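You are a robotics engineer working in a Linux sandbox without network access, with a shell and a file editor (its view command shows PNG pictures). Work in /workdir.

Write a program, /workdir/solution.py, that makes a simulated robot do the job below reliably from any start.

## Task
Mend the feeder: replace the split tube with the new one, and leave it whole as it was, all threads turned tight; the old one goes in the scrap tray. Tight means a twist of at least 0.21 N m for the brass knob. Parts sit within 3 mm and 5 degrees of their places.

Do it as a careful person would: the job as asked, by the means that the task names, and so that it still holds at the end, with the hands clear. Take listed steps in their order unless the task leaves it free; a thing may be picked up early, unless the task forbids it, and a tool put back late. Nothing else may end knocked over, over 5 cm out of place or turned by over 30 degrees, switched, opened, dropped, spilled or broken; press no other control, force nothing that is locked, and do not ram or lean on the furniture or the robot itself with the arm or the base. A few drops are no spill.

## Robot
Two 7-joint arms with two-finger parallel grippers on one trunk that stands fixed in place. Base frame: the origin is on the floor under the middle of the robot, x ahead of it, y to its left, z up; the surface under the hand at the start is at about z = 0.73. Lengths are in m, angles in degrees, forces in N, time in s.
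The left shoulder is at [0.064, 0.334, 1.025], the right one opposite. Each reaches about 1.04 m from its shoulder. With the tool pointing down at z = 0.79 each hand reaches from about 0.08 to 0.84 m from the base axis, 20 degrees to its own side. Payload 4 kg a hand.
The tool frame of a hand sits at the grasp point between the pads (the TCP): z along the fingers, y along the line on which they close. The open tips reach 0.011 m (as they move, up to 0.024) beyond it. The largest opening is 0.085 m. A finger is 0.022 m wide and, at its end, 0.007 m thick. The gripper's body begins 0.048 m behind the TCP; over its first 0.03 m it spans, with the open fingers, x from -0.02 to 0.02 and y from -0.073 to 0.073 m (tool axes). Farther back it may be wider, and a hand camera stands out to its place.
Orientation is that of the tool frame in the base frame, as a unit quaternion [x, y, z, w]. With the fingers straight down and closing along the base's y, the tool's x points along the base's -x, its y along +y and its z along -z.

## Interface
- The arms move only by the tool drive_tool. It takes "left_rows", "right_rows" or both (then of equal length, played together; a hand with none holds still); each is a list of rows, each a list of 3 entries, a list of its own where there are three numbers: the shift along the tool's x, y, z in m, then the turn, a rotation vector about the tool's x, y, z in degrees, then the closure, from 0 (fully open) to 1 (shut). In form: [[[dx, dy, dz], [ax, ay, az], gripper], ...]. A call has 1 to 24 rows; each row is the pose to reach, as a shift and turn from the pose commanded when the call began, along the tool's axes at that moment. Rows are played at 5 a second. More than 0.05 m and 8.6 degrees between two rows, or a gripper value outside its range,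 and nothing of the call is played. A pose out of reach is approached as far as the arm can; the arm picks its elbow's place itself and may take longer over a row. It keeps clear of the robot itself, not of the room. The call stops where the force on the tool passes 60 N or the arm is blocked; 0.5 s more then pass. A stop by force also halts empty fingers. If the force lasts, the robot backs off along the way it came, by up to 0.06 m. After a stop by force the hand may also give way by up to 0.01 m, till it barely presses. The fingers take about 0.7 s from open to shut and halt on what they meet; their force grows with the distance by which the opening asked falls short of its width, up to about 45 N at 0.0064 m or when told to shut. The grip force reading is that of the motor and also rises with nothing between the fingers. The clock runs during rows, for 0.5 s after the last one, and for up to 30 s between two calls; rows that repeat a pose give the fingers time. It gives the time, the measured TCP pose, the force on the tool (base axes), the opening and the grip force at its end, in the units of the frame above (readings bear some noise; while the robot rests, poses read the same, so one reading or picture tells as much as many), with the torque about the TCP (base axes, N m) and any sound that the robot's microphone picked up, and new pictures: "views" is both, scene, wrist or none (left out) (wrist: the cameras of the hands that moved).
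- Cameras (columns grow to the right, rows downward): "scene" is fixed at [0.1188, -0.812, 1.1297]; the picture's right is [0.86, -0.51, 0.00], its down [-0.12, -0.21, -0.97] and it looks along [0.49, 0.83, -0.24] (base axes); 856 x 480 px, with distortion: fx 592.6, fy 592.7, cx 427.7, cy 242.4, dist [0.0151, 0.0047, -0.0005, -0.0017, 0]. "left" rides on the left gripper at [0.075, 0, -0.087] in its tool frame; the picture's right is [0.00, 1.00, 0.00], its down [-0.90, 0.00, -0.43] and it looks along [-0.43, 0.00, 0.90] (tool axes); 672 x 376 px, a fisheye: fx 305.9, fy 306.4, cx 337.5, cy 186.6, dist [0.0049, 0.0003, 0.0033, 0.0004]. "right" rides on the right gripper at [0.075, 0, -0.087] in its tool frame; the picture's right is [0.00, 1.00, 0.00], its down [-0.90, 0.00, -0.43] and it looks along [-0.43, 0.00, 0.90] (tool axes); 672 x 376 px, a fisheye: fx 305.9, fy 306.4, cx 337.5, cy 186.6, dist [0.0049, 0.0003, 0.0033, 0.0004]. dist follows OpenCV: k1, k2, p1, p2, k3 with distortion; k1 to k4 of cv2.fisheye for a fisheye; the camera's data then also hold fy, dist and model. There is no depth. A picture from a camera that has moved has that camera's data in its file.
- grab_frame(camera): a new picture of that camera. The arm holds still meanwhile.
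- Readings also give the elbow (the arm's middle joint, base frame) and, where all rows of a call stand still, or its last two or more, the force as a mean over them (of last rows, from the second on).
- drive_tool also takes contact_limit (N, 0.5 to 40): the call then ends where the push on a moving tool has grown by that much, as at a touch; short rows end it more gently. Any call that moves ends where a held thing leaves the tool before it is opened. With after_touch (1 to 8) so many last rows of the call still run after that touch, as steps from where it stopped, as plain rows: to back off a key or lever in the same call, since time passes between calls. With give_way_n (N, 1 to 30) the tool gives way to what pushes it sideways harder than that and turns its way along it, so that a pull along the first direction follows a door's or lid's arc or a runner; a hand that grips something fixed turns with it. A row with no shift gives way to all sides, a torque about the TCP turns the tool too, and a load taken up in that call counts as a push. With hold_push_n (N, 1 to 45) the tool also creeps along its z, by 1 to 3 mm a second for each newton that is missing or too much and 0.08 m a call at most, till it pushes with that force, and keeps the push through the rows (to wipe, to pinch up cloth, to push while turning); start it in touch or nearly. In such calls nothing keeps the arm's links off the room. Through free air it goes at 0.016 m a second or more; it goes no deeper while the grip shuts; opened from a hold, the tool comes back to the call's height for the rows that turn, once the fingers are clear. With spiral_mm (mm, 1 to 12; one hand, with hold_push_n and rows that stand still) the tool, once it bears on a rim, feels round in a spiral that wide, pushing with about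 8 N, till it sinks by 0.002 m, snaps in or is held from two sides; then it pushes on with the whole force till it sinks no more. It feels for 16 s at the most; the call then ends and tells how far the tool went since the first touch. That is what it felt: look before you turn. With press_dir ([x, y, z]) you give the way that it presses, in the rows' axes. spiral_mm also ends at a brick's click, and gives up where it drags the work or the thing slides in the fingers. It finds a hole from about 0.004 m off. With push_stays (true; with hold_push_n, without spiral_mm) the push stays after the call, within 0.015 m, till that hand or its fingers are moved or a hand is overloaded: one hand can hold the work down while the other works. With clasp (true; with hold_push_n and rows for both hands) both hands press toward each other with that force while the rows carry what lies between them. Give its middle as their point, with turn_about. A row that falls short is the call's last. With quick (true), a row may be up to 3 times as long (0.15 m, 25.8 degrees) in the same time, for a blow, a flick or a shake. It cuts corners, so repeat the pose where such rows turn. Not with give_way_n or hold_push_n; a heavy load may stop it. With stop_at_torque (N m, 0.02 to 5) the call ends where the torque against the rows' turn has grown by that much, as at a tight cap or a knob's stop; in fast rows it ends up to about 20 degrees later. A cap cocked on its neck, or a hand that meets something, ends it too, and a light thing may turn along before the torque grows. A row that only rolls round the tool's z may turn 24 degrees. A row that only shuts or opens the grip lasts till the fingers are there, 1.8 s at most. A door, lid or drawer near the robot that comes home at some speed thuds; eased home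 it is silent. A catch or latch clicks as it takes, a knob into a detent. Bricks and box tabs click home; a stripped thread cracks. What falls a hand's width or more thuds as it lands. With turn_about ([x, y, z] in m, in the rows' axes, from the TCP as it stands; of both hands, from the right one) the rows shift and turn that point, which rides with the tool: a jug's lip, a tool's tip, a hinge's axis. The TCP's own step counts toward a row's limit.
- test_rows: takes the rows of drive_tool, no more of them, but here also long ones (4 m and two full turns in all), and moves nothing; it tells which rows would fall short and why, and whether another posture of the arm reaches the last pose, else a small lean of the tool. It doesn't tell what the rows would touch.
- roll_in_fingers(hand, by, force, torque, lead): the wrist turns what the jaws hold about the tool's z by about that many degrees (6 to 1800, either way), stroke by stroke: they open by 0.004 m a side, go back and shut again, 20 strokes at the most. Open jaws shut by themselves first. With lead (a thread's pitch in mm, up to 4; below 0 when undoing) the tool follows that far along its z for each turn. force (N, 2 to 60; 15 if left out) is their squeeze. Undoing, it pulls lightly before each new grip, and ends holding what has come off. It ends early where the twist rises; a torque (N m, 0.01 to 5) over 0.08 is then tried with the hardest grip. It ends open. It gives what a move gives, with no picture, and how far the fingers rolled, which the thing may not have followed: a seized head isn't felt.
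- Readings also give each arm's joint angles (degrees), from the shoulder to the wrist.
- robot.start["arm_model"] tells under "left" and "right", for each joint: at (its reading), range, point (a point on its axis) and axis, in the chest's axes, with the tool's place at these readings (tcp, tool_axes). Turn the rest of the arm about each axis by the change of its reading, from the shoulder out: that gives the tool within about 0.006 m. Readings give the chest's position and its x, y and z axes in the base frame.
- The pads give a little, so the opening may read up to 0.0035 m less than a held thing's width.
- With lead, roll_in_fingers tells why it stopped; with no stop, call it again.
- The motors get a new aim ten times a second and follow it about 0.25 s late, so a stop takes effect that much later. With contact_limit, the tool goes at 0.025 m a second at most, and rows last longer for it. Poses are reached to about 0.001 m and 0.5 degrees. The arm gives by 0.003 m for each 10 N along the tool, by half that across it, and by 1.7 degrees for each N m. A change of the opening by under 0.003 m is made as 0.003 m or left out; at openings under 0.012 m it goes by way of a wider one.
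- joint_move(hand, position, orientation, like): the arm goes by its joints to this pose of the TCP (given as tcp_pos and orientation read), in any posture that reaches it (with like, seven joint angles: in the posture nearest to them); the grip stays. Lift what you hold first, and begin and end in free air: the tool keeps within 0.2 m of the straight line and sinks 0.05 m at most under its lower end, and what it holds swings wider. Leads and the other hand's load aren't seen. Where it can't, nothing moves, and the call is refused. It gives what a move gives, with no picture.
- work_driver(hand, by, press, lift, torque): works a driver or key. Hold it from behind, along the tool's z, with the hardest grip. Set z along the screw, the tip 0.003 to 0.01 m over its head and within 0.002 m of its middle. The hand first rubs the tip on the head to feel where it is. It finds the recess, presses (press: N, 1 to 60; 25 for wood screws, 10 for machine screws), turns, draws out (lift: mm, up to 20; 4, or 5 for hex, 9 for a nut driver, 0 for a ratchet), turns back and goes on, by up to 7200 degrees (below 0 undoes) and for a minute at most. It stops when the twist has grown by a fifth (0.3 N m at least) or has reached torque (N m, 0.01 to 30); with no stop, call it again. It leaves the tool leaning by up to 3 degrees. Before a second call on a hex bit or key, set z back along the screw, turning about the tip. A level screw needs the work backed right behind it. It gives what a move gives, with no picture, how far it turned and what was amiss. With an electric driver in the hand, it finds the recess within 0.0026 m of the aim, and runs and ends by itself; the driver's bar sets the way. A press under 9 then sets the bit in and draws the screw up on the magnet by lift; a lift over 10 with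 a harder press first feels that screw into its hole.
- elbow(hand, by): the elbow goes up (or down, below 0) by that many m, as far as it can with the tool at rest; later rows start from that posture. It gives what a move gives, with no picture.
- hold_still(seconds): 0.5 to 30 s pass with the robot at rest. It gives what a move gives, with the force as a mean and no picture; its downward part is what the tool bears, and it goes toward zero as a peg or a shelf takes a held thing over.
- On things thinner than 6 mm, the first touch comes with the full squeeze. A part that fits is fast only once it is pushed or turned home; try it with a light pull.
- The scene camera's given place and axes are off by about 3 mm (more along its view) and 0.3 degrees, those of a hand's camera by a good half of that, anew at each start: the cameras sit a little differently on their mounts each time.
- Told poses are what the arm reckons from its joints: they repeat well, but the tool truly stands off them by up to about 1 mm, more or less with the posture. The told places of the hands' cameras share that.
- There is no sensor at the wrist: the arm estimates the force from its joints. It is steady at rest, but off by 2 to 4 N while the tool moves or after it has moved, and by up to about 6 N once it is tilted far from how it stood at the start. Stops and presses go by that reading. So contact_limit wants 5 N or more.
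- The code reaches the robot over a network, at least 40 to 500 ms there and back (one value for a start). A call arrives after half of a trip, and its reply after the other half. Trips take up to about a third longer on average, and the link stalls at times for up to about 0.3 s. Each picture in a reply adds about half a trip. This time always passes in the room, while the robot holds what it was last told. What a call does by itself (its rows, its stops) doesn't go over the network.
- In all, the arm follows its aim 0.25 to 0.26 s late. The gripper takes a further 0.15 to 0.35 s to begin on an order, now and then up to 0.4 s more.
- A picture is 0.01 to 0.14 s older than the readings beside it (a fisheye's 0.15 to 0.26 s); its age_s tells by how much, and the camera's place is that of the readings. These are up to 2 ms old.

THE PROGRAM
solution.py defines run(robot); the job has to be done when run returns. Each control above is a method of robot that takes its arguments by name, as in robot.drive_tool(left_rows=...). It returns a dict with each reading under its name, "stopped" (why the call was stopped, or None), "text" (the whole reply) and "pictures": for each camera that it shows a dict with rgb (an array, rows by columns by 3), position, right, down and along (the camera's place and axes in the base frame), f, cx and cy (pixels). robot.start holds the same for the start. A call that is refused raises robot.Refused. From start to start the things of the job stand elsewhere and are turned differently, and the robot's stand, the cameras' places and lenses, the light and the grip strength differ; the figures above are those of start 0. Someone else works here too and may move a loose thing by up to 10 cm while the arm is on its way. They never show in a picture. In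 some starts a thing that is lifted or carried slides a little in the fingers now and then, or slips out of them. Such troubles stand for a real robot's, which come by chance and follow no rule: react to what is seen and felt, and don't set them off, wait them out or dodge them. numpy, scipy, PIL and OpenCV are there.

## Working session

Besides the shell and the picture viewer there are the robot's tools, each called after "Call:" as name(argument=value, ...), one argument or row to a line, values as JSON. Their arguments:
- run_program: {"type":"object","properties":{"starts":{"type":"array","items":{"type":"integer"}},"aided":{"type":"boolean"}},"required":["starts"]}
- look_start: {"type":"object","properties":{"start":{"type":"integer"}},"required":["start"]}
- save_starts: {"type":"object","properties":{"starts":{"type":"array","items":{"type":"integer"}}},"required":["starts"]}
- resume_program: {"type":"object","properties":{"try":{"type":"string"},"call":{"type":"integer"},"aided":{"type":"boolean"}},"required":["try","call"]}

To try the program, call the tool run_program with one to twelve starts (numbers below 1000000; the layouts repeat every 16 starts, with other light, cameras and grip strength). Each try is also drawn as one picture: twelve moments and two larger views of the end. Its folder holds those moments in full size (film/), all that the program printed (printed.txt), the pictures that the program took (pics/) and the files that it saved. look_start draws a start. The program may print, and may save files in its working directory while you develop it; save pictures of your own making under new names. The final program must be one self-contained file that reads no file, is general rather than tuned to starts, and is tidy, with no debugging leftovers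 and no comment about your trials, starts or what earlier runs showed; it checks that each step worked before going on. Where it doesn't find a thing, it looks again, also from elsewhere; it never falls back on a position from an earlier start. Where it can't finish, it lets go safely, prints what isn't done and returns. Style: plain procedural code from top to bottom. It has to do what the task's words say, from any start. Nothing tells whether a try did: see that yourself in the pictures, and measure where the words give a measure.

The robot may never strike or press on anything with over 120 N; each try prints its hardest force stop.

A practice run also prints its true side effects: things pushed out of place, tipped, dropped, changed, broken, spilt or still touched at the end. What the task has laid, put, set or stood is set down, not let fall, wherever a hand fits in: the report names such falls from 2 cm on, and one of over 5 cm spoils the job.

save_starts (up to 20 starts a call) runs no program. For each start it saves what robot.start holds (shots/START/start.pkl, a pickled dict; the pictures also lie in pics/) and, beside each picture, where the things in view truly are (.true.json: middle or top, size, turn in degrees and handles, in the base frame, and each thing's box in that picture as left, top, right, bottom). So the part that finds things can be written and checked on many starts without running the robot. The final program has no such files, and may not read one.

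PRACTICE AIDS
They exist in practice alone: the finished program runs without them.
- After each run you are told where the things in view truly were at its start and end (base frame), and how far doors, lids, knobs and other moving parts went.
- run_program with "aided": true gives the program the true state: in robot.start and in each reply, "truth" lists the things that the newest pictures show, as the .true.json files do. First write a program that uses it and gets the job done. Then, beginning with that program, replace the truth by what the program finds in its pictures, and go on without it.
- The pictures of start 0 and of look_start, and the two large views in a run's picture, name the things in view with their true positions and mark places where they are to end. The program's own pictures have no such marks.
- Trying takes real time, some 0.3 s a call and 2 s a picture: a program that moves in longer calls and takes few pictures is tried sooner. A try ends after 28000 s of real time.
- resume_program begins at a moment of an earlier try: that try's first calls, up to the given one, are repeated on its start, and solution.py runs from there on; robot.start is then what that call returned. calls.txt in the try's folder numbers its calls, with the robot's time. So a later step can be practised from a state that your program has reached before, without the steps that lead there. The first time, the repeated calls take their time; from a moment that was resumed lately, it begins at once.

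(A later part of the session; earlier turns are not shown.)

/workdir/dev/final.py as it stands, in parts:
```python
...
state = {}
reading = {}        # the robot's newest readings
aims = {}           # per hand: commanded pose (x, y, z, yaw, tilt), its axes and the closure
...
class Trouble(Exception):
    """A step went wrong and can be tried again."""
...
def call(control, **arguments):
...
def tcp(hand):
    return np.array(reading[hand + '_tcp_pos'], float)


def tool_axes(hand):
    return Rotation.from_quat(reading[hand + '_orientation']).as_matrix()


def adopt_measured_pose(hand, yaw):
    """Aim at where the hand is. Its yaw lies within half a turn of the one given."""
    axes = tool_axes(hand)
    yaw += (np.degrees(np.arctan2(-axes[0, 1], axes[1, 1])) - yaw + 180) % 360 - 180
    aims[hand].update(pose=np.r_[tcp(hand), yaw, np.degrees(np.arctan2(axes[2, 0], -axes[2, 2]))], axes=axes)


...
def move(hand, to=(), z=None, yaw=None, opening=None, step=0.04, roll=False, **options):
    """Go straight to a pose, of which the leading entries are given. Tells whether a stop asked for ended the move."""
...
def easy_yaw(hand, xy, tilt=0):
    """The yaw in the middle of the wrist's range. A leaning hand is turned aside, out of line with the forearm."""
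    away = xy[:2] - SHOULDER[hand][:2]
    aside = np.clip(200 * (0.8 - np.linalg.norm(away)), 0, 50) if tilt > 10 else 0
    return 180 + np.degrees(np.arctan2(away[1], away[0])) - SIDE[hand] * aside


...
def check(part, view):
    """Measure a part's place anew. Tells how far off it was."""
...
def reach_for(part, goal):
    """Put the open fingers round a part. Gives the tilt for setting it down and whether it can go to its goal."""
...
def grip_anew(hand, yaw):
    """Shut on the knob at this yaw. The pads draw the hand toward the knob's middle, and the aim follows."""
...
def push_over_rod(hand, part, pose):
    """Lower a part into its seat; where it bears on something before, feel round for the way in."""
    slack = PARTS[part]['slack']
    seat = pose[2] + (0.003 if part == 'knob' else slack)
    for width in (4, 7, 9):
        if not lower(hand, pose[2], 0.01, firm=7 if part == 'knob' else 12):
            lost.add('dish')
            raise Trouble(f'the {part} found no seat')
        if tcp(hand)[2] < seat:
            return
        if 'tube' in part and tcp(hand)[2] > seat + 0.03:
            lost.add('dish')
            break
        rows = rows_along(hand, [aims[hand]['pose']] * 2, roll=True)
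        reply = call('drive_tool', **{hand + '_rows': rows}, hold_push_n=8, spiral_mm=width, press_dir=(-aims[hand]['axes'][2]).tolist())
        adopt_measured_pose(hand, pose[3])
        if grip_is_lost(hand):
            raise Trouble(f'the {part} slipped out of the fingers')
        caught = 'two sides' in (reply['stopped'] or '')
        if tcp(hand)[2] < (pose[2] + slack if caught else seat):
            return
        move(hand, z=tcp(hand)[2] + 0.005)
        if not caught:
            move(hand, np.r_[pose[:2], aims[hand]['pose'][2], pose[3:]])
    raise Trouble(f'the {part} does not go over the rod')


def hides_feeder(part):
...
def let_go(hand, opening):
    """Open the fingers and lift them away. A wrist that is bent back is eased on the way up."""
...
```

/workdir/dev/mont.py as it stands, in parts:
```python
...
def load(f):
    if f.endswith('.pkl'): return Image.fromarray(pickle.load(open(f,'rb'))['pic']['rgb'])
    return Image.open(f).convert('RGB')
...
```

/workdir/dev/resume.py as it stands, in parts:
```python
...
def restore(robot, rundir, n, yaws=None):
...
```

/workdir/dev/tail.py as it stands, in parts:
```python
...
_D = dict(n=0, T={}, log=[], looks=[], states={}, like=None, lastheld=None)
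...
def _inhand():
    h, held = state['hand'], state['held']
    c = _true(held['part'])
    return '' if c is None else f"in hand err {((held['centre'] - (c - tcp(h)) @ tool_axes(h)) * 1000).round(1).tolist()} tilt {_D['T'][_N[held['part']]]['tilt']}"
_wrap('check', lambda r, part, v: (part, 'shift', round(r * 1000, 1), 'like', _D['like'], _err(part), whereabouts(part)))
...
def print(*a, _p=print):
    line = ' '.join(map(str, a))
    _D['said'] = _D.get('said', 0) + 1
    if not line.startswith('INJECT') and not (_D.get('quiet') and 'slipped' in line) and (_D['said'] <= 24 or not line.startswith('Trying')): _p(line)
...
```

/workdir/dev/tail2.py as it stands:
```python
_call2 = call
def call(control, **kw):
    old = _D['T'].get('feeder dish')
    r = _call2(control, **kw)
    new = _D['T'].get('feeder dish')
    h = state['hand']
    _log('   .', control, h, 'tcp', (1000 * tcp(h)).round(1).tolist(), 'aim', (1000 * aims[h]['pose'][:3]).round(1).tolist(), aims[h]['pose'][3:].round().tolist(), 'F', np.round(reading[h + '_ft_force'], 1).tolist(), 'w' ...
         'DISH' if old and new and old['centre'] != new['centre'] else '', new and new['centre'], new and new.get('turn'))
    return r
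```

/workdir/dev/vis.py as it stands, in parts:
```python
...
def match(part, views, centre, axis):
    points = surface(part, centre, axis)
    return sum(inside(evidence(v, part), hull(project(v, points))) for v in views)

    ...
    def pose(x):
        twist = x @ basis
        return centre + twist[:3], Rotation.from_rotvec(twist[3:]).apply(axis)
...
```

```bash
cd /workdir; grep -h -A3 "first touch" runs/0{24,26,27,29,32,36,37,40,41}_*/log.txt | grep -E "first touch|push_over" | sed -E 's/^ *[0-9]+ +[0-9.]+ +//; s/! drive_tool //; s/the (left|right) tool went since the first touch//; s/stopped in row . \((left|right) hand\)//; s/in hand err//' | cut -c1-130 | paste - - | cut -c1-200 | head -60
```

```text
[': [-0.0018, -0.0013, -0.0004]', ': it sank and bears again, or is held from two sides'] [0.676, -0.066, 0.93]	push_over_rod knob dz 0.0  [-0.4, 0.0, -0.0] tilt 0 
[': [-0.0002, -0.0004, -0.0004]'] [0.509, 0.068, 0.934]	[': [-0.0024, 0.0007, 0.0007]', ': it sank and bears again, or is held from two sides'] [0.506, 0.069, 0.935]
push_over_rod knob dz 4.1  [1.4, -0.4, -3.1] tilt 1 	[': [-0.0022, 0.0001, -0.0051]'] [0.517, -0.146, 0.929]
push_over_rod knob dz -1.5  [0.3, -0.6, 1.5] tilt 0 	[': [-0.0014, -0.0017, -0.0048]', ': it sank and bears again, or is held from two sides'] [0.597, -0.216, 0.929]
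push_over_rod knob dz -0.7  [-0.1, 0.1, 0.7] tilt 0 	[': [-0.0018, 0.0009, -0.005]', ': it sank and bears again, or is held from two sides'] [0.677, -0.066, 0.93]
push_over_rod knob dz -0.5  [-1.0, 0.5, 0.5] tilt 0 	[': [-0.0017, 0.0002, -0.0052]'] [0.517, -0.146, 0.929]
push_over_rod knob dz -0.6  [0.5, 0.2, 0.6] tilt 0 	[': [-0.0035, -0.002, -0.0044]', ': it sank and bears again, or is held from two sides'] [0.722, -0.179, 0.931]
push_over_rod knob dz 0.3  [-0.1, 0.6, 0.7] tilt 1 	[': [-0.0052, -0.0078, -0.0079]', ': it sank and bears again, or is held from two sides'] [0.648, 0.02, 0.942]
[': [-0.0047, -0.006, -0.0062]', ': it sank and bears again, or is held from two sides'] [0.644, 0.014, 0.936]	[': [-0.0046, -0.0072, -0.0071]', ': it sank and bears again, or is held from two sides']
push_over_rod RAISED the new tube does not go over the rod like 0.688	[': [-0.0008, -0.002, -0.005]', ': it sank and bears again, or is held from two sides'] [0.615, -0.08, 0.93]
push_over_rod knob dz -0.4  [0.1, -0.4, 0.4] tilt 0 	[': [-0.0022, 0.0015, 0.0008]', ': it sank and bears again, or is held from two sides'] [0.635, 0.058, 0.931]
push_over_rod knob dz 0.2  [0.1, 0.2, 0.8] tilt 1 	[': [-0.0006, -0.0004, -0.0012]', ': it sank and bears again, or is held from two sides'] [0.535, -0.114, 0.929]
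push_over_rod knob dz -1.2  [0.2, -0.5, 1.2] tilt 0 	[': [-0.001, -0.0008, -0.0048]'] [0.517, -0.145, 0.929]
push_over_rod knob dz -1.4  [0.9, -0.5, 1.4] tilt 0 	[': [-0.0004, -0.0025, -0.0052]', ': it sank and bears again, or is held from two sides'] [0.677, -0.065, 0.93]
push_over_rod knob dz -0.5  [-0.4, -0.1, 0.5] tilt 0 	[': [-0.0009, -0.0014, -0.005]', ': it sank and bears again, or is held from two sides'] [0.698, -0.168, 0.93]
push_over_rod knob dz -0.4  [0.1, 0.4, 0.4] tilt 0 	[': [-0.0015, 0.0012, -0.005]', ': it sank and bears again, or is held from two sides'] [0.537, -0.055, 0.93]
push_over_rod knob dz -0.2  [0.9, 0.3, 0.2] tilt 0 	[': [-0.004, 0.0042, -0.0041]'] [0.506, 0.062, 0.932]
push_over_rod knob dz 0.6  [-1.5, -0.5, 0.4] tilt 1 	[': [-0.0001, -0.002, -0.005]', ': it sank and bears again, or is held from two sides'] [0.655, 0.028, 0.93]
push_over_rod knob dz -0.3  [1.1, -0.3, 0.3] tilt 0 	[': [-0.0023, 0.001, -0.005]', ': it sank and bears again, or is held from two sides'] [0.638, 0.056, 0.931]
push_over_rod knob dz -0.4  [-0.1, -0.4, 0.4] tilt 0 	[': [-0.0001, 0.0001, -0.0003]'] [0.482, -0.066, 0.929]
push_over_rod knob dz -0.7  [-0.9, -0.2, 0.7] tilt 0 	[': [-0.0016, 0.0, -0.0049]'] [0.516, -0.145, 0.93]
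push_over_rod knob dz -1.1  [-0.7, 0.1, 1.1] tilt 0 	[': [-0.0012, -0.0024, -0.0052]', ': it sank and bears again, or is held from two sides'] [0.657, -0.084, 0.93]
push_over_rod knob dz -0.5  [-1.3, 0.6, 0.5] tilt 0 	[': [0.0024, 0.0011, -0.0051]', ': it sank and bears again, or is held from two sides'] [0.51, 0.069, 0.93]
push_over_rod knob dz -0.4  [1.3, 0.1, 0.4] tilt 0 	[': [-0.001, 0.0005, -0.0049]'] [0.509, 0.069, 0.929]
push_over_rod knob dz -0.7  [0.2, 0.4, 0.7] tilt 0 	
```

```bash
cd /workdir; cat > dev/kb.py <<'EOF'
import re,glob,ast,numpy as np
rows=[]
for f in sorted(glob.glob('runs/0*/log.txt')):
    if int(f[5:8])<24: continue
    L=[l for l in open(f).read().split('\n') if '    . ' not in l]
    for i,l in enumerate(L):
        if 'push_over_rod knob dz' not in l: continue
        j=i
        while j>0 and 'pick knob' not in L[j]: j-=1
        seg=L[j:i]
        cf=[x for x in seg if 'check_feeder' in x]
        m=re.search(r'(left|right) (\[.*?\]) later \S+ in hand err (\[.*?\])',L[j])
        if not cf or not m or 'err' not in cf[-1]: continue
        e=ast.literal_eval(re.search(r'err (\[.*?\])',cf[-1])[1]); ih=ast.literal_eval(m[3])
        lg=[x for x in L[i:i+8] if 'let_go' in x]
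        if not lg: continue
        p=ast.literal_eval(re.search(r'(\[.*?\])',lg[0])[1]); yaw=np.radians(p[3]+145)
        tx=-np.array([np.cos(yaw),np.sin(yaw)]); ty=np.array([-np.sin(yaw),np.cos(yaw)])
        sp=sum('first touch' in x for x in seg)
        ex,ey=np.dot(e[:2],tx),np.dot(e[:2],ty)
        rows.append((m[1]=='left',ex,ey,ih[0],ih[1],ex-ih[0],ey-ih[1],sp))
r=np.array(rows,float); np.set_printoptions(precision=2,suppress=True)
for name,sel in (('all',r[:,0]>=0),('left',r[:,0]==1),('right',r[:,0]==0),('spiral',r[:,-1]>0),('none',r[:,-1]==0)):
    print(name,sel.sum(),'mean',r[sel,1:].mean(0),'sd',r[sel,1:7].std(0))
EOF
python dev/kb.py
```

```text
all 49 mean [ 0.67 -0.19 -0.11 -0.05  0.79 -0.14  0.47] sd [0.91 1.05 0.81 0.47 0.93 1.  ]
left 13 mean [ 0.85 -0.02  0.24  0.05  0.61 -0.07  0.62] sd [0.63 1.09 0.8  0.5  1.   0.83]
right 36 mean [ 0.61 -0.25 -0.24 -0.09  0.85 -0.16  0.42] sd [0.99 1.03 0.78 0.45 0.89 1.05]
spiral 22 mean [ 1.21 -0.16  0.01 -0.11  1.2  -0.05  1.05] sd [0.62 1.2  0.89 0.49 1.02 1.1 ]
none 27 mean [ 0.24 -0.22 -0.21 -0.01  0.45 -0.21  0.  ] sd [0.88 0.92 0.73 0.44 0.67 0.9 ]
```

```bash
cd /workdir; cat > dev/kb2.py <<'EOF'
import re,glob,ast,pickle,collections,numpy as np
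from scipy.spatial.transform import Rotation
res=collections.defaultdict(list)
for f in sorted(glob.glob('runs/0*/log.txt')):
    if int(f[5:8]) not in (26,27,29,32,36,37,40,41): continue
    try: looks={l['n']:l for l in pickle.load(open(f.replace('log.txt','looks.pkl'),'rb'))['looks']}
    except Exception as e: continue
    for l in open(f).read().split('\n'):
        m=re.match(r'\s*(\d+)\s+[\d.]+ check(_feeder)? (.+?) shift.*err (\[.*?\]) tilt (\d+) ?(\w*)',l)
        if not m or int(m[1]) not in looks or m[6] in ('rod','astray') or int(m[5])>3: continue
        lk=looks[int(m[1])]; h=lk['hand']; R=Rotation.from_quat(lk['reading'][h+'_orientation']).as_matrix()
        if R[2,2]>-0.99: continue
        e=np.array(ast.literal_eval(m[4]))
        if np.abs(e).max()>5: continue
        held=lk['state']['held'] and lk['state']['held']['part']
        z=lk['reading'][h+'_tcp_pos'][2]
        res[m[3],'feeder' if m[2] else m[6],str(held),'low' if z<0.9 else 'high'].append((e@R)[:2])
for k,x in sorted(res.items()):
    x=np.array(x)
    if len(x)>10: print(k,len(x),x.mean(0).round(2),x.std(0).round(2))
EOF
python dev/kb2.py
```

```text
('collar', 'table', 'None', 'high') 98 [ 0.97 -0.44] [0.94 1.02]
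('collar', 'table', 'None', 'low') 58 [ 1.3  -0.03] [0.97 0.66]
('dish', 'feeder', 'None', 'high') 125 [ 1.03 -0.16] [0.97 0.99]
('dish', 'feeder', 'None', 'low') 47 [ 0.62 -0.07] [0.95 0.72]
('dish', 'feeder', 'collar', 'high') 42 [ 0.41 -0.07] [0.99 0.88]
('knob', 'table', 'None', 'high') 84 [-0.34 -0.32] [0.91 0.74]
('knob', 'table', 'None', 'low') 48 [-0.09  0.04] [0.76 0.62]
('roof', 'feeder', 'None', 'high') 488 [ 0.63 -0.3 ] [0.84 0.88]
('roof', 'feeder', 'knob', 'high') 42 [ 0.68 -0.28] [0.93 1.05]
('roof', 'table', 'None', 'high') 86 [ 0.18 -0.63] [0.87 0.94]
('roof', 'table', 'None', 'low') 49 [ 0.23 -0.3 ] [0.63 0.78]
```

```bash
cd /workdir; python - <<'EOF'
s=open('dev/final.py').read()
old=s[s.index("        caught = 'two sides' in"):s.index("    raise Trouble(f'the {part} does not go over the rod')")]
new='''        caught = 'two sides' in (reply['stopped'] or '')
        if caught and tcp(hand)[2] < pose[2] + slack:
            return
        if caught or tcp(hand)[2] < seat:
            move(hand, z=tcp(hand)[2] + 0.004)
        else:
            move(hand, z=tcp(hand)[2] + 0.009)
            move(hand, np.r_[pose[:2], aims[hand]['pose'][2], pose[3:]])
'''
s=s.replace(old,new).replace("for width in (4, 7, 9):","for width in (3, 5, 7, 9):")
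open('dev/final.py','w').write(s)
EOF
sed -n '/^def push_over_rod/,/^def hides/p' dev/final.py; cat dev/final.py dev/tail.py dev/tail2.py > solution.py; grep -n "^ *29[89] \|^ *300 " runs/041_start129/calls.txt; cat dev/resume.py
```

```text
def push_over_rod(hand, part, pose):
    """Lower a part into its seat; where it bears on something before, feel round for the way in."""
    slack = PARTS[part]['slack']
    seat = pose[2] + (0.003 if part == 'knob' else slack)
    for width in (3, 5, 7, 9):
        if not lower(hand, pose[2], 0.01, firm=7 if part == 'knob' else 12):
            lost.add('dish')
            raise Trouble(f'the {part} found no seat')
        if tcp(hand)[2] < seat:
            return
        if 'tube' in part and tcp(hand)[2] > seat + 0.03:
            lost.add('dish')
            break
        rows = rows_along(hand, [aims[hand]['pose']] * 2, roll=True)
        reply = call('drive_tool', **{hand + '_rows': rows}, hold_push_n=8, spiral_mm=width, press_dir=(-aims[hand]['axes'][2]).tolist())
        adopt_measured_pose(hand, pose[3])
        if grip_is_lost(hand):
            raise Trouble(f'the {part} slipped out of the fingers')
        caught = 'two sides' in (reply['stopped'] or '')
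        if caught and tcp(hand)[2] < pose[2] + slack:
            return
        if caught or tcp(hand)[2] < seat:
            move(hand, z=tcp(hand)[2] + 0.004)
        else:
            move(hand, z=tcp(hand)[2] + 0.009)
            move(hand, np.r_[pose[:2], aims[hand]['pose'][2], pose[3:]])
    raise Trouble(f'the {part} does not go over the rod')


def hides_feeder(part):
298:298 544.4 s drive_tool
299:299 546.0 s drive_tool
300:300 563.5 s drive_tool


# ======================================================= resume harness
def restore(robot, rundir, n, yaws=None):
    x = pickle.load(open('/workdir/runs/' + rundir + '/looks.pkl', 'rb'))
    l = max((l for l in x['looks'] if l['n'] <= n), key=lambda l: l['n'])
    state.update(l['state'], leaflet=x['leaflet'], robot=robot)
    state.setdefault('taken', [])
    reading.update(l['reading']); reading.update(robot.start)
    poses.update(l['poses']); lost.update(l['lost']); _D['T'] = dict(l['T']); _D['n'] = n
    for h in SHOULDER:
        aims[h] = dict(closure=0.0)
        adopt_measured_pose(h, (yaws or {}).get(h, 180))
def _finish():
    open('log.txt', 'w').write('\n'.join(_D['log']) + '\n')
    pickle.dump(dict(looks=_D['looks'], leaflet=state.get('leaflet')), open('looks.pkl', 'wb'))
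```

Call:
run_program(
  starts=[129,121,137,153,193,124],
  aided=true,
)

```text
start 129: the program ran to its end; ended at 769 s after 387 calls; force stops 0; side effects: none; picture: runs/042_start129/film.png
truly, at the start (base frame, m): feeder dish middle [0.509, 0.07, 0.819], turned -78.0 degrees; new tube middle [0.521, -0.095, 0.78], turned 131.0 degrees; copper roof middle [0.509, 0.07, 0.875], turned -78.0 degrees; brass knob middle [0.509, 0.07, 0.909], turned -78.0 degrees; split tube middle [0.509, 0.07, 0.79], turned -78.0 degrees; feeder scrap top [0.63, 0.3, 0.734], turned -90.0 degrees; scrap tray middle [0.63, 0.3, 0.747], turned -90.0 degrees
truly, at the end (base frame, m): feeder dish middle [0.509, 0.069, 0.819], turned -77.0 degrees; new tube middle [0.509, 0.068, 0.79], turned 104.0 degrees; copper roof middle [0.509, 0.068, 0.875], turned -71.0 degrees; brass knob middle [0.509, 0.069, 0.909], turned -117.0 degrees; split tube middle [0.635, 0.3, 0.784], turned -45.0 degrees; feeder scrap top [0.63, 0.3, 0.734], turned -90.0 degrees; scrap tray middle [0.63, 0.3, 0.747], turned -90.0 degrees
Trying again: something has been moved: knob
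The feeder is mended and the split tube is in the scrap tray.
time 768 calls 387 spirals 0

start 121: the program ran to its end; ended at 734 s after 383 calls; force stops 0; side effects: none; picture: runs/042_start121/film.png
truly, at the start (base frame, m): feeder dish middle [0.516, -0.145, 0.819], turned -67.0 degrees; new tube middle [0.675, -0.16, 0.78], turned 37.0 degrees; copper roof middle [0.516, -0.145, 0.875], turned -67.0 degrees; brass knob middle [0.516, -0.145, 0.909], turned -67.0 degrees; split tube middle [0.516, -0.145, 0.79], turned -67.0 degrees; feeder scrap top [0.63, 0.15, 0.734], turned -90.0 degrees; scrap tray middle [0.63, 0.15, 0.747], turned -90.0 degrees
truly, at the end (base frame, m): feeder dish middle [0.516, -0.146, 0.819], turned -67.0 degrees; new tube middle [0.517, -0.145, 0.79], turned 63.0 degrees; copper roof middle [0.516, -0.146, 0.875], turned -62.0 degrees; brass knob middle [0.516, -0.146, 0.909], turned -30.0 degrees; split tube middle [0.636, 0.153, 0.784], turned -47.0 degrees; feeder scrap top [0.63, 0.15, 0.734], turned -90.0 degrees
Trying again: the knob is not where it should be
Trying again: the knob is not tight yet
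The feeder is mended and the split tube is in the scrap tray.
time 733 calls 383 spirals 0

start 137: the program ran to its end; ended at 574 s after 360 calls; force stops 0; side effects: none; picture: runs/042_start137/film.png
truly, at the start (base frame, m): feeder dish middle [0.516, -0.146, 0.819], turned -67.0 degrees; new tube middle [0.675, -0.16, 0.78], turned 37.0 degrees; copper roof middle [0.516, -0.146, 0.875], turned -67.0 degrees; brass knob middle [0.516, -0.146, 0.909], turned -67.0 degrees; split tube middle [0.516, -0.146, 0.79], turned -67.0 degrees; feeder scrap top [0.63, 0.15, 0.734], turned -90.0 degrees; scrap tray middle [0.63, 0.15, 0.747], turned -90.0 degrees
truly, at the end (base frame, m): feeder dish middle [0.514, -0.144, 0.819], turned -68.0 degrees; new tube middle [0.514, -0.143, 0.79], turned 56.0 degrees; copper roof middle [0.515, -0.143, 0.875], turned -59.0 degrees; brass knob middle [0.514, -0.144, 0.909], turned -75.0 degrees; split tube middle [0.635, 0.154, 0.784], turned -47.0 degrees; feeder scrap top [0.63, 0.15, 0.734], turned -90.0 degrees
The feeder is mended and the split tube is in the scrap tray.
time 574 calls 360 spirals 0

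start 153: the program ran to its end; ended at 653 s after 422 calls; force stops 0; side effects: none; picture: runs/042_start153/film.png
truly, at the start (base frame, m): feeder dish middle [0.516, -0.145, 0.819], turned -67.0 degrees; new tube middle [0.675, -0.16, 0.78], turned 37.0 degrees; wooden collar middle [0.516, -0.145, 0.843], turned -67.0 degrees; copper roof middle [0.516, -0.145, 0.875], turned -67.0 degrees; brass knob middle [0.516, -0.145, 0.909], turned -67.0 degrees; split tube middle [0.516, -0.145, 0.79], turned -67.0 degrees; feeder scrap top [0.63, 0.15, 0.734], turned -90.0 degrees; scrap tray middle [0.63, 0.15, 0.747], turned -90.0 degrees
truly, at the end (base frame, m): feeder dish middle [0.516, -0.145, 0.819], turned -67.0 degrees; new tube middle [0.517, -0.145, 0.79], turned 61.0 degrees; wooden collar middle [0.517, -0.145, 0.843], turned -66.0 degrees; copper roof middle [0.516, -0.146, 0.875], turned -45.0 degrees; brass knob middle [0.516, -0.145, 0.909], turned -115.0 degrees; split tube middle [0.634, 0.153, 0.784], turned -47.0 degrees; feeder scrap top [0.63, 0.15, 0.734], turned -90.0 degrees
Trying again: the roof slipped out of the fingers
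Trying again: the knob has been moved
Trying again: the knob is not where it should be
The feeder is mended and the split tube is in the scrap tray.
time 652 calls 422 spirals 1

start 193: the program ran to its end; ended at 608 s after 368 calls; force stops 0; side effects: none; picture: runs/042_start193/film.png
truly, at the start (base frame, m): feeder dish middle [0.509, 0.07, 0.819], turned -78.0 degrees; new tube middle [0.521, -0.095, 0.78], turned 131.0 degrees; wooden collar middle [0.509, 0.07, 0.843], turned -78.0 degrees; copper roof middle [0.509, 0.07, 0.875], turned -78.0 degrees; brass knob middle [0.509, 0.07, 0.909], turned -78.0 degrees; split tube middle [0.509, 0.07, 0.79], turned -78.0 degrees; feeder scrap top [0.63, 0.3, 0.734], turned -90.0 degrees
truly, at the end (base frame, m): feeder dish middle [0.509, 0.07, 0.819], turned -78.0 degrees; new tube middle [0.51, 0.07, 0.79], turned 104.0 degrees; wooden collar middle [0.51, 0.07, 0.843], turned -76.0 degrees; copper roof middle [0.51, 0.07, 0.875], turned -69.0 degrees; brass knob middle [0.509, 0.07, 0.909], turned -88.0 degrees; split tube middle [0.635, 0.303, 0.784], turned -46.0 degrees; feeder scrap top [0.63, 0.3, 0.734], turned -90.0 degrees; scrap tray middle [0.63, 0.3, 0.747], turned -90.0 degrees
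Trying again: something has been moved: knob
The feeder is mended and the split tube is in the scrap tray.
time 608 calls 368 spirals 0

start 124: the program ran to its end; ended at 680 s after 384 calls; force stops 0; side effects: none; picture: runs/042_start124/film.png
truly, at the start (base frame, m): feeder dish middle [0.678, -0.065, 0.819], turned -96.0 degrees; new tube middle [0.629, -0.262, 0.78], turned -63.0 degrees; wooden collar middle [0.678, -0.065, 0.843], turned -96.0 degrees; copper roof middle [0.678, -0.065, 0.875], turned -96.0 degrees; brass knob middle [0.678, -0.065, 0.909], turned -96.0 degrees; split tube middle [0.678, -0.065, 0.79], turned -96.0 degrees; feeder scrap top [0.63, 0.25, 0.734], turned -90.0 degrees
truly, at the end (base frame, m): feeder dish middle [0.678, -0.065, 0.819], turned -96.0 degrees; new tube middle [0.678, -0.063, 0.79], turned -71.0 degrees; wooden collar middle [0.678, -0.064, 0.843], turned -83.0 degrees; copper roof middle [0.678, -0.064, 0.875], turned -89.0 degrees; brass knob middle [0.678, -0.065, 0.909], turned -105.0 degrees; split tube middle [0.636, 0.255, 0.784], turned -105.0 degrees; feeder scrap top [0.63, 0.25, 0.734], turned -90.0 degrees; scrap tray middle [0.63, 0.25, 0.747], turned -90.0 degrees
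Trying again: the knob has not caught the thread
The feeder is mended and the split tube is in the scrap tray.
time 680 calls 384 spirals 1
```

```bash
cd /workdir; grep -v "    \. " runs/042_start121/log.txt | tail -32 | cut -c1-200; grep "    \. " runs/042_start121/log.txt | tail -36 | head -30| cut -c1-135
```

```text
303  509.4 let_go right [0.516, -0.146, 0.96, 57.573, 0.0] [63.5, 55.9, 91.7, 86.3, -56.1, 93.4, -98.3] 
304  509.4 check_feeder roof shift 0.7 like 0.863 err [-0.7, -0.5, -0.0] tilt 0 
304  509.4 check knob shift 0.7 like 0.81 err [-0.7, -0.5, 0.5] tilt 0 rod 
307  519.9 unwind right 
307  519.9 next_carry None 
311  523.8 check_feeder roof shift 1.2 like 0.856 err [0.5, -0.5, -0.0] tilt 0 
311  523.8 check knob shift 1.2 like 0.8 err [0.5, -0.5, 0.5] tilt 0 rod 
313  525.3 check_feeder roof shift 0.4 like 0.864 err [0.4, -0.1, -0.0] tilt 0 
313  525.3 check knob shift 0.4 like 0.794 err [0.4, -0.1, 0.5] tilt 0 rod 
325  544.3   ! drive_tool ['stopped in row 3 (right hand): the torque grew by the amount asked'] [0.516, -0.146, 0.93]
329  617.7   ! roll_in_fingers ['fingers rolled: 990.0', 'strokes: 6'] [0.515, -0.145, 0.928]
332  622.1 let_go right [0.515, -0.145, 0.96, 351.975, 0.0] [61.6, 45.2, 74.8, 86.0, -43.4, 81.9, -173.4] 
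333  622.1 check_feeder roof shift 0.9 like 0.862 err [-0.3, -0.7, -0.0] tilt 0 
333  622.1 check knob shift 0.9 like 0.824 err [-0.3, -0.7, -0.1] tilt 0 rod 
333  622.1 tighten RAISED the knob is not tight yet like 0.824
336  625.6 let_go right [0.515, -0.145, 0.96, 351.975, 0.0] [61.6, 45.2, 74.8, 86.0, -43.4, 81.9, -173.4] 
338  628.2   ! drive_tool ['right hand out of reach, approached as far as the arm can: row 3 (row 3: joint 6, 7 at its end (1 is at the shoulder); short by 0.004 m and 3.0 degree'] [0.52, -0.174, 1.01
339  638.4 unwind right 
339  638.4 recover the knob is not tight yet 
339  638.4 next_carry None 
343  642.2 check_feeder roof shift 1.2 like 0.852 err [0.9, -0.9, -0.0] tilt 0 
343  642.2 check knob shift 1.2 like 0.79 err [0.9, -0.9, -0.1] tilt 0 rod 
345  643.8 check_feeder roof shift 0.3 like 0.855 err [1.1, -0.7, -0.0] tilt 0 
345  643.8 check knob shift 0.3 like 0.782 err [1.1, -0.7, -0.1] tilt 0 rod 
375  724.6   ! roll_in_fingers ['fingers rolled: 70.0', 'strokes: 3', 'stopped: the twist at the wrist rose to the torque asked for'] [0.516, -0.145, 0.922]
378  728.9 let_go right [0.516, -0.145, 0.96, 173.119, 0.0] [28.1, 28.8, 9.7, 84.7, -5.1, 66.9, -24.4] 
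379  728.9 check_feeder roof shift 0.3 like 0.86 err [0.8, -0.7, -0.0] tilt 0 
379  728.9 check knob shift 0.3 like 0.784 err [0.8, -0.7, 0.7] tilt 0 rod 
379  728.9 tighten None undone 0.0 
379  728.9 next_carry None 
383  733.0 find_tray [0.636, 0.152] [0.081, 0.061] [0.63, 0.15, 0.734] 
383  733.0 check split tube shift 3.4 like 0.85 err [1.4, -4.0, 0.0] tilt 0 tray 
348  647.9    . drive_tool right tcp [516.7, -147.1, 960.0] aim [517.1, -146.7, 961.4] [153.0, 0.0] F [-1.6, -1.2, -1.0] w 0.046 J [18,
349  648.9    . drive_tool right tcp [517.1, -146.5, 960.0] aim [517.1, -146.7, 961.4] [153.0, 0.0] F [0.0, -2.0, -1.2] w 0.046 J [18, 
350  651.3    . drive_tool right tcp [516.9, -146.5, 924.8] aim [517.1, -146.7, 961.4] [153.0, 0.0] F [0.9, -1.4, 1.8] w 0.046 J [19, 3
351  652.3    . drive_tool right tcp [517.1, -146.4, 925.1] aim [517.1, -146.7, 926.1] [153.0, 0.0] F [0.8, -1.5, 1.8] w 0.046 J [19, 3
352  654.6    . drive_tool right tcp [516.6, -146.5, 925.3] aim [517.1, -146.7, 926.1] [153.0, 0.0] F [-0.2, 0.1, 0.9] w 0.046 J [-12, 
353  656.5    . drive_tool right tcp [516.0, -146.3, 925.0] aim [517.1, -146.7, 926.1] [257.0, 0.0] F [-4.0, 0.3, 1.2] w 0.029 J [-12, 
354  657.5    . drive_tool right tcp [515.9, -146.3, 925.0] aim [517.1, -146.7, 926.1] [257.0, 0.0] F [-1.0, -0.2, 0.7] w 0.029 J [-12,
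355  658.9    . drive_tool right tcp [515.9, -146.3, 925.0] aim [516.0, -146.4, 926.1] [257.0, 0.0] F [-0.6, -0.3, 0.8] w 0.046 J [-12,
356  661.1    . drive_tool right tcp [516.0, -146.2, 924.5] aim [516.0, -146.4, 926.1] [257.0, 0.0] F [-0.8, -1.2, 0.0] w 0.046 J [-16,
357  662.7    . drive_tool right tcp [516.3, -145.5, 925.1] aim [516.0, -146.4, 926.1] [347.0, 0.0] F [0.6, 0.7, 0.4] w 0.03 J [-16, 61
358  663.6    . drive_tool right tcp [516.3, -145.5, 925.1] aim [516.0, -146.4, 926.1] [347.0, 0.0] F [0.0, -0.7, 0.3] w 0.03 J [-16, 6
359  669.0    . drive_tool right tcp [516.2, -145.0, 924.2] aim [516.2, -145.5, 926.1] [347.0, 0.0] F [-0.7, -2.7, -1.2] w 0.029 J [62,
360  670.4    . drive_tool right tcp [516.2, -145.0, 924.3] aim [516.2, -145.5, 925.1] [57.0, 0.0] F [-0.6, -1.6, -0.6] w 0.046 J [62, 
361  675.2    . drive_tool right tcp [516.8, -145.9, 923.8] aim [516.2, -145.5, 925.1] [57.0, 0.0] F [-0.2, -1.5, -1.0] w 0.046 J [-14,
362  676.7    . drive_tool right tcp [516.5, -145.5, 924.0] aim [516.2, -145.5, 925.1] [347.0, 0.0] F [0.6, -1.1, -0.8] w 0.03 J [-14, 
363  681.5    . drive_tool right tcp [516.2, -144.9, 923.0] aim [516.2, -145.5, 925.1] [347.0, 0.0] F [-1.1, -2.1, 0.1] w 0.03 J [62, 5
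364  682.9    . drive_tool right tcp [516.2, -145.0, 923.1] aim [516.2, -145.5, 924.1] [57.0, 0.0] F [0.3, -1.7, 0.1] w 0.046 J [62, 52
365  687.8    . drive_tool right tcp [515.9, -145.4, 922.5] aim [516.2, -145.5, 924.1] [57.0, 0.0] F [-1.6, -1.2, 1.0] w 0.046 J [-15, 
366  689.4    . drive_tool right tcp [515.9, -145.4, 922.9] aim [516.2, -145.5, 924.1] [347.0, 0.0] F [-2.0, -1.5, 0.6] w 0.03 J [-15, 
367  695.5    . drive_tool right tcp [515.7, -145.4, 922.0] aim [516.2, -145.5, 924.1] [347.0, 0.0] F [0.7, -4.2, 0.8] w 0.03 J [63, 54
368  696.9    . drive_tool right tcp [515.7, -145.4, 922.0] aim [516.2, -145.5, 923.1] [57.0, 0.0] F [0.8, -2.7, 0.7] w 0.046 J [63, 54
369  701.9    . drive_tool right tcp [516.9, -145.3, 922.0] aim [516.2, -145.5, 923.1] [57.0, 0.0] F [-0.9, -0.9, 0.7] w 0.046 J [-15, 
370  703.9    . drive_tool right tcp [516.6, -145.2, 921.8] aim [516.2, -145.5, 923.1] [347.0, 0.0] F [-1.3, -1.2, 1.2] w 0.03 J [-15, 
371  705.1    . drive_tool right tcp [516.0, -145.4, 921.7] aim [516.2, -145.5, 923.1] [347.0, 0.0] F [-0.4, -2.2, 2.7] w 0.03 J [-8, 4
372  706.5    . drive_tool right tcp [516.1, -145.4, 921.7] aim [516.2, -145.5, 923.0] [311.0, 0.0] F [-0.4, -1.5, 2.0] w 0.046 J [-8, 
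373  707.9    . drive_tool right tcp [516.3, -144.6, 921.8] aim [516.2, -145.5, 923.0] [311.0, 0.0] F [-0.4, -0.7, 0.1] w 0.046 J [14, 
374  709.8    . drive_tool right tcp [516.0, -144.7, 921.9] aim [516.2, -145.5, 923.0] [262.0, 0.0] F [-1.6, -0.4, 0.9] w 0.03 J [14, 3
375  724.6    . roll_in_fingers right tcp [516.1, -145.3, 922.0] aim [516.2, -145.5, 923.0] [262.0, 0.0] F [1.7, -1.4, 0.1] w 0.044 J [
376  726.1    . drive_tool right tcp [516.1, -145.3, 922.0] aim [516.1, -145.3, 922.0] [173.0, -0.0] F [1.8, -1.3, 0.1] w 0.047 J [28, 
377  727.3    . drive_tool right tcp [515.9, -145.5, 959.5] aim [516.1, -145.3, 922.0] [173.0, -0.0] F [-0.4, -0.9, 0.1] w 0.047 J [28,
```

```bash
cd /workdir; python - <<'EOF'
import glob,pickle,re
for f in sorted(glob.glob('runs/0*/log.txt')):
    if int(f[5:8])<24: continue
    t=open(f).read()
    try: L=pickle.load(open(f.replace('log.txt','looks.pkl'),'rb'))['looks']
    except: continue
    if 'roll_in' not in t or not L or 'brass knob' not in L[0]['T']: continue
    k0,k1,d0,d1=L[0]['T']['brass knob'],L[-1]['T']['brass knob'],L[0]['T']['feeder dish'],L[-1]['T']['feeder dish']
    key=[k for k in k0 if 'turn' in k or 'yaw' in k][0]
    d=((k1[key]-d1[key])-(k0[key]-d0[key])+180)%360-180
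    r=re.findall(r"rolled: ([-\d.]+)', 'strokes: (\d+)', '(?:stopped: )?([^']*)",t)
    print(f[5:-8].replace('_start','/'),round(d),[(round(float(a)),int(b),'T' if 'asked' in c else c[:40]) for a,b,c in r],end='; ')
print(k0)
EOF
```

```text
024/12 -10 [(72, 3, 'T')]; 024/15 -19 [(70, 3, 'T')]; 024/17 -42 [(72, 3, 'T')]; 024/25 148 [(198, 3, 'T')]; 024/28 71 [(93, 3, 'T')]; 024/42 -4 [(70, 3, 'T')]; 024/43 11 [(71, 3, 'T')]; 026/12 -7 [(72, 3, 'T')]; 026/25 -37 [(70, 3, 'T')]; 026/30 -28 [(70, 3, 'T')]; 026/41 -39 [(71, 3, 'T')]; 026/44 -9 [(70, 3, 'T')]; 026/46 -20 [(70, 3, 'T')]; 027/48 0 [(71, 3, 'T')]; 027/50 -27 [(70, 3, 'T')]; 027/51 -65 [(363, 4, 'T')]; 027/52 -4 [(73, 3, 'T')]; 027/53 -15 [(70, 3, 'T')]; 029/54 145 [(72, 3, 'T')]; 029/56 98 [(742, 6, 'T')]; 029/57 -35 [(100, 3, 'T')]; 029/59 50 [(71, 3, 'T')]; 032/60 -1 [(97, 3, 'T')]; 032/61 -19 [(72, 3, 'T')]; 032/62 -16 [(69, 3, 'T')]; 032/63 -23 [(71, 3, 'T')]; 032/64 -7 [(71, 3, 'T')]; 032/65 -63 [(72, 3, 'T')]; 032/66 -19 [(71, 3, 'T')]; 032/67 -18 [(72, 3, 'T')]; 032/68 -31 [(72, 3, 'T')]; 032/69 -11 [(70, 3, 'T')]; 032/70 -30 [(813, 7, 'T')]; 032/71 -11 [(261, 6, 'T')]; 036/72 130 [(72, 3, 'T')]; 036/73 -145 [(70, 3, 'T')]; 036/76 169 [(70, 3, 'T')]; 037/78 -13 [(99, 3, 'T')]; 037/79 61 [(71, 3, 'T')]; 037/80 -7 [(71, 3, 'T')]; 037/81 33 [(72, 3, 'T')]; 037/82 -19 [(72, 3, 'T')]; 040/113 -7 [(72, 3, 'T')]; 040/2017 -43 [(72, 3, 'T')]; 041/129 -43 [(72, 3, 'T')]; 041/145 -11 [(72, 3, 'T')]; 041/161 -35 [(72, 3, 'T')]; 041/177 -38 [(72, 3, 'T')]; 042/121 37 [(70, 3, 'T')]; 042/124 -9 [(72, 3, 'T')]; 042/129 -40 [(72, 3, 'T')]; 042/137 -7 [(70, 3, 'T')]; 042/153 -48 [(70, 3, 'T')]; 042/193 -10 [(72, 3, 'T')]; {'name': 'brass knob', 'centre': [0.509, 0.07, 0.909], 'size': [0.03, 0.03, 0.027], 'yaw': -78.0,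 'tilt': 0, 'foot_top_z': [0.896, 0.923]}
```

```bash
cd /workdir; cat > dev/tq.py <<'EOF'
def run(robot):
    restore(robot, RUN, N)
    state['undone'] = 0
    reach_for('knob', 'rod')
    h = state['hand']
    y = easy_yaw(h, tcp(h))
    grip_anew(h, y + 90); grip_anew(h, y)
    call('hold_still', seconds=1)
    m0 = reading[h + '_moment'][2]
    call('grab_frame', camera=h)
    out = []
    for d in (0, 0.5, 1, 1.5, 2, 3, 4, 5, 6, 8):
        move(h, yaw=y - d, roll=True)
        call('hold_still', seconds=0.5)
        m = reading[h + '_moment'][2] - m0
        call('grab_frame', camera=h)
        out.append((d, round(m, 2), _D['T']['brass knob']['yaw'], _D['T']['feeder dish']['yaw']))
    print('hand turn, torque, knob yaw, dish yaw:', out)
    let_go(h, 0.046)
EOF
(cat dev/final.py dev/tail.py dev/resume.py; echo "RUN, N = '042_start121', 383"; cat dev/tq.py) > solution.py; tail -1 runs/042_start121/calls.txt; tail -1 runs/042_start137/calls.txt
```

```text
383 733.9 s grab_frame
360 574.2 s grab_frame
```

Call:
resume_program(
  try="042_start121",
  call=383,
  aided=true,
)

```text
start 121: the program ran to its end; ended at 791 s after 53 calls; force stops 0; side effects: none; picture: runs/043_start121/film.png
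truly, at the start (base frame, m): feeder dish middle [0.516, -0.145, 0.819], turned -67.0 degrees; new tube middle [0.675, -0.16, 0.78], turned 37.0 degrees; copper roof middle [0.516, -0.145, 0.875], turned -67.0 degrees; brass knob middle [0.516, -0.145, 0.909], turned -67.0 degrees; split tube middle [0.516, -0.145, 0.79], turned -67.0 degrees; feeder scrap top [0.63, 0.15, 0.734], turned -90.0 degrees; scrap tray middle [0.63, 0.15, 0.747], turned -90.0 degrees
truly, at the end (base frame, m): feeder dish middle [0.516, -0.146, 0.819], turned -67.0 degrees; new tube middle [0.517, -0.145, 0.79], turned 63.0 degrees; copper roof middle [0.516, -0.146, 0.875], turned -62.0 degrees; brass knob middle [0.516, -0.146, 0.909], turned -33.0 degrees; split tube middle [0.636, 0.153, 0.784], turned -47.0 degrees; feeder scrap top [0.63, 0.15, 0.734], turned -90.0 degrees; bird feeder leaflet middle [0.869, -0.175, 0.863], turned -90.0 degrees; scrap tray middle [0.63, 0.15, 0.747], turned -90.0 degrees
hand turn, torque, knob yaw, dish yaw: [(0, 0.0, -31.0, -67.0), (0.5, 0.18, -31.0, -67.0), (1, 0.39, -31.0, -67.0), (1.5, 0.26, -31.0, -67.0), (2, 0.18, -31.0, -67.0), (3, 0.44, -32.0, -67.0), (4, 0.3, -32.0, -67.0), (5, 0.02, -32.0, -67.0), (6, 0.26, -33.0, -67.0), (8, 0.21, -33.0, -67.0)]
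```

```bash
cd /workdir; cat > dev/tq.py <<'EOF'
def run(robot):
    restore(robot, RUN, N)
    state['undone'] = 0
    reach_for('knob', 'rod')
    h = state['hand']
    y = easy_yaw(h, tcp(h))
    def true():
        call('grab_frame', camera=h)
        return int(_D['T']['brass knob']['yaw'] - _D['T']['feeder dish']['yaw']), int(_D['T']['feeder dish']['yaw'])
    def loosen(a=60):
        grip_anew(h, y); move(h, yaw=y + a, roll=True)
    def roll(t, at=60):
        grip_anew(h, y + at)
        r = call('roll_in_fingers', hand=h, by=600, force=40, torque=t, lead=1.25)
        adopt_measured_pose(h, y)
        return t, round(r['fingers rolled']), 'T' if 'asked for' in r['text'] else r['text'][-80:], true()
    print('end state', true())
    for k in range(2):
        loosen(); print('loosened', true(), [roll(t) for t in (0.05, 0.1, 0.15, 0.21, 0.28, 0.35, 0.45)])
    out = []
    for at in (60, 60, 30, 90, 0, 60):
        loosen(); out.append(roll(0.35, at))
    print(out)
    print([roll(t) for t in (0.55, 0.7)])
    let_go(h, 0.046)
EOF
(cat dev/final.py dev/tail.py dev/resume.py; echo "RUN, N = '042_start121', 383"; cat dev/tq.py) > solution.py
```

```text
(no output)
```

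Call:
resume_program(
  try="042_start121",
  call=383,
  aided=true,
)

```text
start 121: the program ran to its end; ended at 1303 s after 162 calls; force stops 0; side effects: none; picture: runs/044_start121/film.png
truly, at the start (base frame, m): feeder dish middle [0.516, -0.145, 0.819], turned -67.0 degrees; new tube middle [0.675, -0.16, 0.78], turned 37.0 degrees; copper roof middle [0.516, -0.145, 0.875], turned -67.0 degrees; brass knob middle [0.516, -0.145, 0.909], turned -67.0 degrees; split tube middle [0.516, -0.145, 0.79], turned -67.0 degrees; feeder scrap top [0.63, 0.15, 0.734], turned -90.0 degrees; scrap tray middle [0.63, 0.15, 0.747], turned -90.0 degrees
truly, at the end (base frame, m): feeder dish middle [0.515, -0.145, 0.819], turned -71.0 degrees; new tube middle [0.515, -0.145, 0.79], turned 59.0 degrees; copper roof middle [0.515, -0.146, 0.875], turned -67.0 degrees; brass knob middle [0.515, -0.145, 0.909], turned -42.0 degrees; split tube middle [0.636, 0.153, 0.784], turned -47.0 degrees; feeder scrap top [0.63, 0.15, 0.734], turned -90.0 degrees; bird feeder leaflet middle [0.869, -0.175, 0.863], turned -90.0 degrees; scrap tray middle [0.63, 0.15, 0.747], turned -90.0 degrees
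end state (37, -67)
loosened (86, -67) [(0.05, 12, 'T', (70, -67)), (0.1, 2, 'T', (60, -67)), (0.15, 2, 'T', (53, -67)), (0.21, 2, 'T', (39, -67)), (0.28, 1, 'T', (36, -67)), (0.35, 1, 'T', (35, -66)), (0.45, 1, 'T', (35, -66))]
loosened (85, -66) [(0.05, 2, 'T', (72, -66)), (0.1, 2, 'T', (59, -66)), (0.15, 2, 'T', (52, -66)), (0.21, 1, 'T', (39, -66)), (0.28, 0, 'T', (36, -66)), (0.35, 271, 'T', (31, -67)), (0.45, 324, 'T', (31, -69))]
[(0.35, 1, 'T', (31, -67)), (0.35, 42, 'T', (38, -67)), (0.35, 58, 'T', (40, -67)), (0.35, 71, 'T', (35, -67)), (0.35, 41, 'T', (36, -67)), (0.35, 48, 'T', (37, -67))]
[(0.55, 345, 'T', (31, -70)), (0.7, 345, 'T', (29, -71))]
```

```bash
cd /workdir; grep -n "next_carry" runs/042_start137/log.txt | head -1; cat > dev/tq.py <<'EOF'
def run(robot):
    restore(robot, RUN, N)
    state['undone'] = 0
    reach_for('knob', 'rod')
    h = state['hand']
    y = easy_yaw(h, tcp(h))
    def true():
        call('grab_frame', camera=h)
        return int((_D['T']['brass knob']['yaw'] - _D['T']['feeder dish']['yaw'] + 180) % 360 - 180), int(_D['T']['feeder dish']['yaw'])
    def myaw():
        a = tool_axes(h); return np.degrees(np.arctan2(-a[0, 1], a[1, 1]))
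    def cycle(d):
        move(h, opening=0.04); move(h, yaw=y, roll=True); move(h, opening=0)
        y0 = myaw()
        move(h, yaw=y + d, roll=True)
        call('hold_still', seconds=0.5); m1 = reading[h + '_moment'][2]; y1 = myaw()
        move(h, opening=0.04)
        call('hold_still', seconds=0.5); m2 = reading[h + '_moment'][2]
        return true()[0], round(m1 - m2, 2), round(float((y1 - y0 + 180) % 360 - 180), 1), round(float((myaw() - y1 + 180) % 360 - 180), 1), true()[1]
    grip_anew(h, y + 90); grip_anew(h, y)
    print('start', true(), '(knob, torque, hand turned, sprang, dish)')
    print('loosen', *[cycle(4) for _ in range(8)])
    print('tighten', *[cycle(-4) for _ in range(14)])
    print('more', *[cycle(-12) for _ in range(5)])
    let_go(h, 0.046)
EOF
(cat dev/final.py dev/tail.py dev/resume.py; echo "RUN, N = '042_start137', 29"; cat dev/tq.py) > solution.py; sed -n 26,31p runs/042_start137/calls.txt
```

```text
59: 45   61.1 next_carry ('knob', 'table') 
26 35.0 s grab_frame
27 37.3 s drive_tool
28 37.5 s grab_frame
29 41.1 s drive_tool
30 41.2 s grab_frame
31 42.7 s drive_tool
```

```bash
cd /workdir; sed -i "s/RUN, N = '042_start137', 29/RUN, N = '042_start137', 45/" solution.py; sed -n 45p runs/042_start137/calls.txt
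```

```text
45 61.3 s grab_frame
```

Call:
resume_program(
  try="042_start137",
  call=45,
  aided=true,
)

```text
start 137: the program crashed; ended at 69 s after 8 calls; force stops 0; side effects: none; picture: runs/045_start137/film.png
truly, at the start (base frame, m): feeder dish middle [0.516, -0.146, 0.819], turned -67.0 degrees; new tube middle [0.675, -0.16, 0.78], turned 37.0 degrees; copper roof middle [0.516, -0.146, 0.875], turned -67.0 degrees; brass knob middle [0.516, -0.146, 0.909], turned -67.0 degrees; split tube middle [0.516, -0.146, 0.79], turned -67.0 degrees; feeder scrap top [0.63, 0.15, 0.734], turned -90.0 degrees; scrap tray middle [0.63, 0.15, 0.747], turned -90.0 degrees
truly, at the end (base frame, m): feeder dish middle [0.516, -0.146, 0.819], turned -67.0 degrees; new tube middle [0.636, -0.216, 0.78], turned 37.0 degrees; copper roof middle [0.516, -0.146, 0.875], turned -67.0 degrees; brass knob middle [0.516, -0.146, 0.909], turned -67.0 degrees; split tube middle [0.516, -0.146, 0.79], turned -67.0 degrees; feeder scrap top [0.63, 0.15, 0.734], turned -90.0 degrees; bird feeder leaflet middle [0.869, -0.175, 0.863], turned -90.0 degrees; scrap tray middle [0.63, 0.15, 0.747], turned -90.0 degrees
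Traceback (most recent call last):
  File "solution.py", line 1422, in run
    reach_for('knob', 'rod')
    ~~~~~~~~~^^^^^^^^^^^^^^^
  File "solution.py", line 942, in reach_for
    notice_changes([view, look(other_hand(hand))])
    ~~~~~~~~~~~~~~^^^^^^^^^^^^^^^^^^^^^^^^^^^^^^^^
  File "solution.py", line 663, in notice_changes
    raise Trouble('something has been moved: ' + ', '.join(sorted(lost)))
<run_path>.Trouble: something has been moved: new tube
```

```bash
cd /workdir; sed -i "s/    state\['undone'\] = 0\$/    state['undone'] = 0; state['retrying'] = True/" dev/tq.py; (cat dev/final.py dev/tail.py dev/resume.py; echo "RUN, N = '042_start137', 45"; cat dev/tq.py) > solution.py
```

```text
(no output)
```

Call:
resume_program(
  try="042_start137",
  call=45,
  aided=true,
)

```text
start 137: the program ran to its end; ended at 296 s after 263 calls; force stops 0; side effects: none; picture: runs/046_start137/film.png
truly, at the start (base frame, m): feeder dish middle [0.516, -0.146, 0.819], turned -67.0 degrees; new tube middle [0.675, -0.16, 0.78], turned 37.0 degrees; copper roof middle [0.516, -0.146, 0.875], turned -67.0 degrees; brass knob middle [0.516, -0.146, 0.909], turned -67.0 degrees; split tube middle [0.516, -0.146, 0.79], turned -67.0 degrees; feeder scrap top [0.63, 0.15, 0.734], turned -90.0 degrees; scrap tray middle [0.63, 0.15, 0.747], turned -90.0 degrees
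truly, at the end (base frame, m): feeder dish middle [0.516, -0.145, 0.819], turned -67.0 degrees; new tube middle [0.636, -0.216, 0.78], turned 37.0 degrees; copper roof middle [0.516, -0.146, 0.875], turned -67.0 degrees; brass knob middle [0.516, -0.145, 0.909], turned -61.0 degrees; split tube middle [0.516, -0.145, 0.79], turned -67.0 degrees; feeder scrap top [0.63, 0.15, 0.734], turned -90.0 degrees; bird feeder leaflet middle [0.869, -0.175, 0.863], turned -90.0 degrees; scrap tray middle [0.63, 0.15, 0.747], turned -90.0 degrees
start (0, -67) (knob, torque, hand turned, sprang, dish)
loosen (1, -0.28, 3.5, 0.6, -67) (1, -0.34, 2.9, 0.8, -67) (1, -0.33, 3.6, 0.5, -67) (1, -0.3, 3.5, 0.5, -67) (3, -0.23, 3.4, 0.5, -67) (6, -0.28, 3.5, 0.5, -67) (9, -0.23, 3.6, 0.6, -66) (12, -0.25, 3.5, 0.5, -66)
tighten (12, 0.24, -3.4, -0.5, -66) (13, 0.22, -3.7, -0.5, -67) (13, 0.23, -3.4, -0.6, -67) (12, 0.21, -3.7, 0.0, -67) (12, 0.15, -3.4, -0.6, -67) (12, 0.22, -3.6, -0.6, -67) (12, 0.18, -3.7, -0.2, -67) (12, 0.22, -3.7, -0.5, -67) (12, 0.2, -3.6, -0.5, -67) (12, 0.26, -3.4, -0.6, -67) (12, 0.24, -3.4, -0.6, -67) (12, 0.16, -3.7, -0.6, -67) (12, 0.16, -3.7, -0.5, -67) (12, 0.24, -3.8, -0.5, -67)
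more (8, 0.2, -11.7, -0.6, -67) (7, 0.22, -11.7, -0.6, -67) (7, 0.21, -11.7, -0.6, -67) (6, 0.21, -11.3, -0.6, -67) (6, 0.16, -11.9, 0.0, -67)
```

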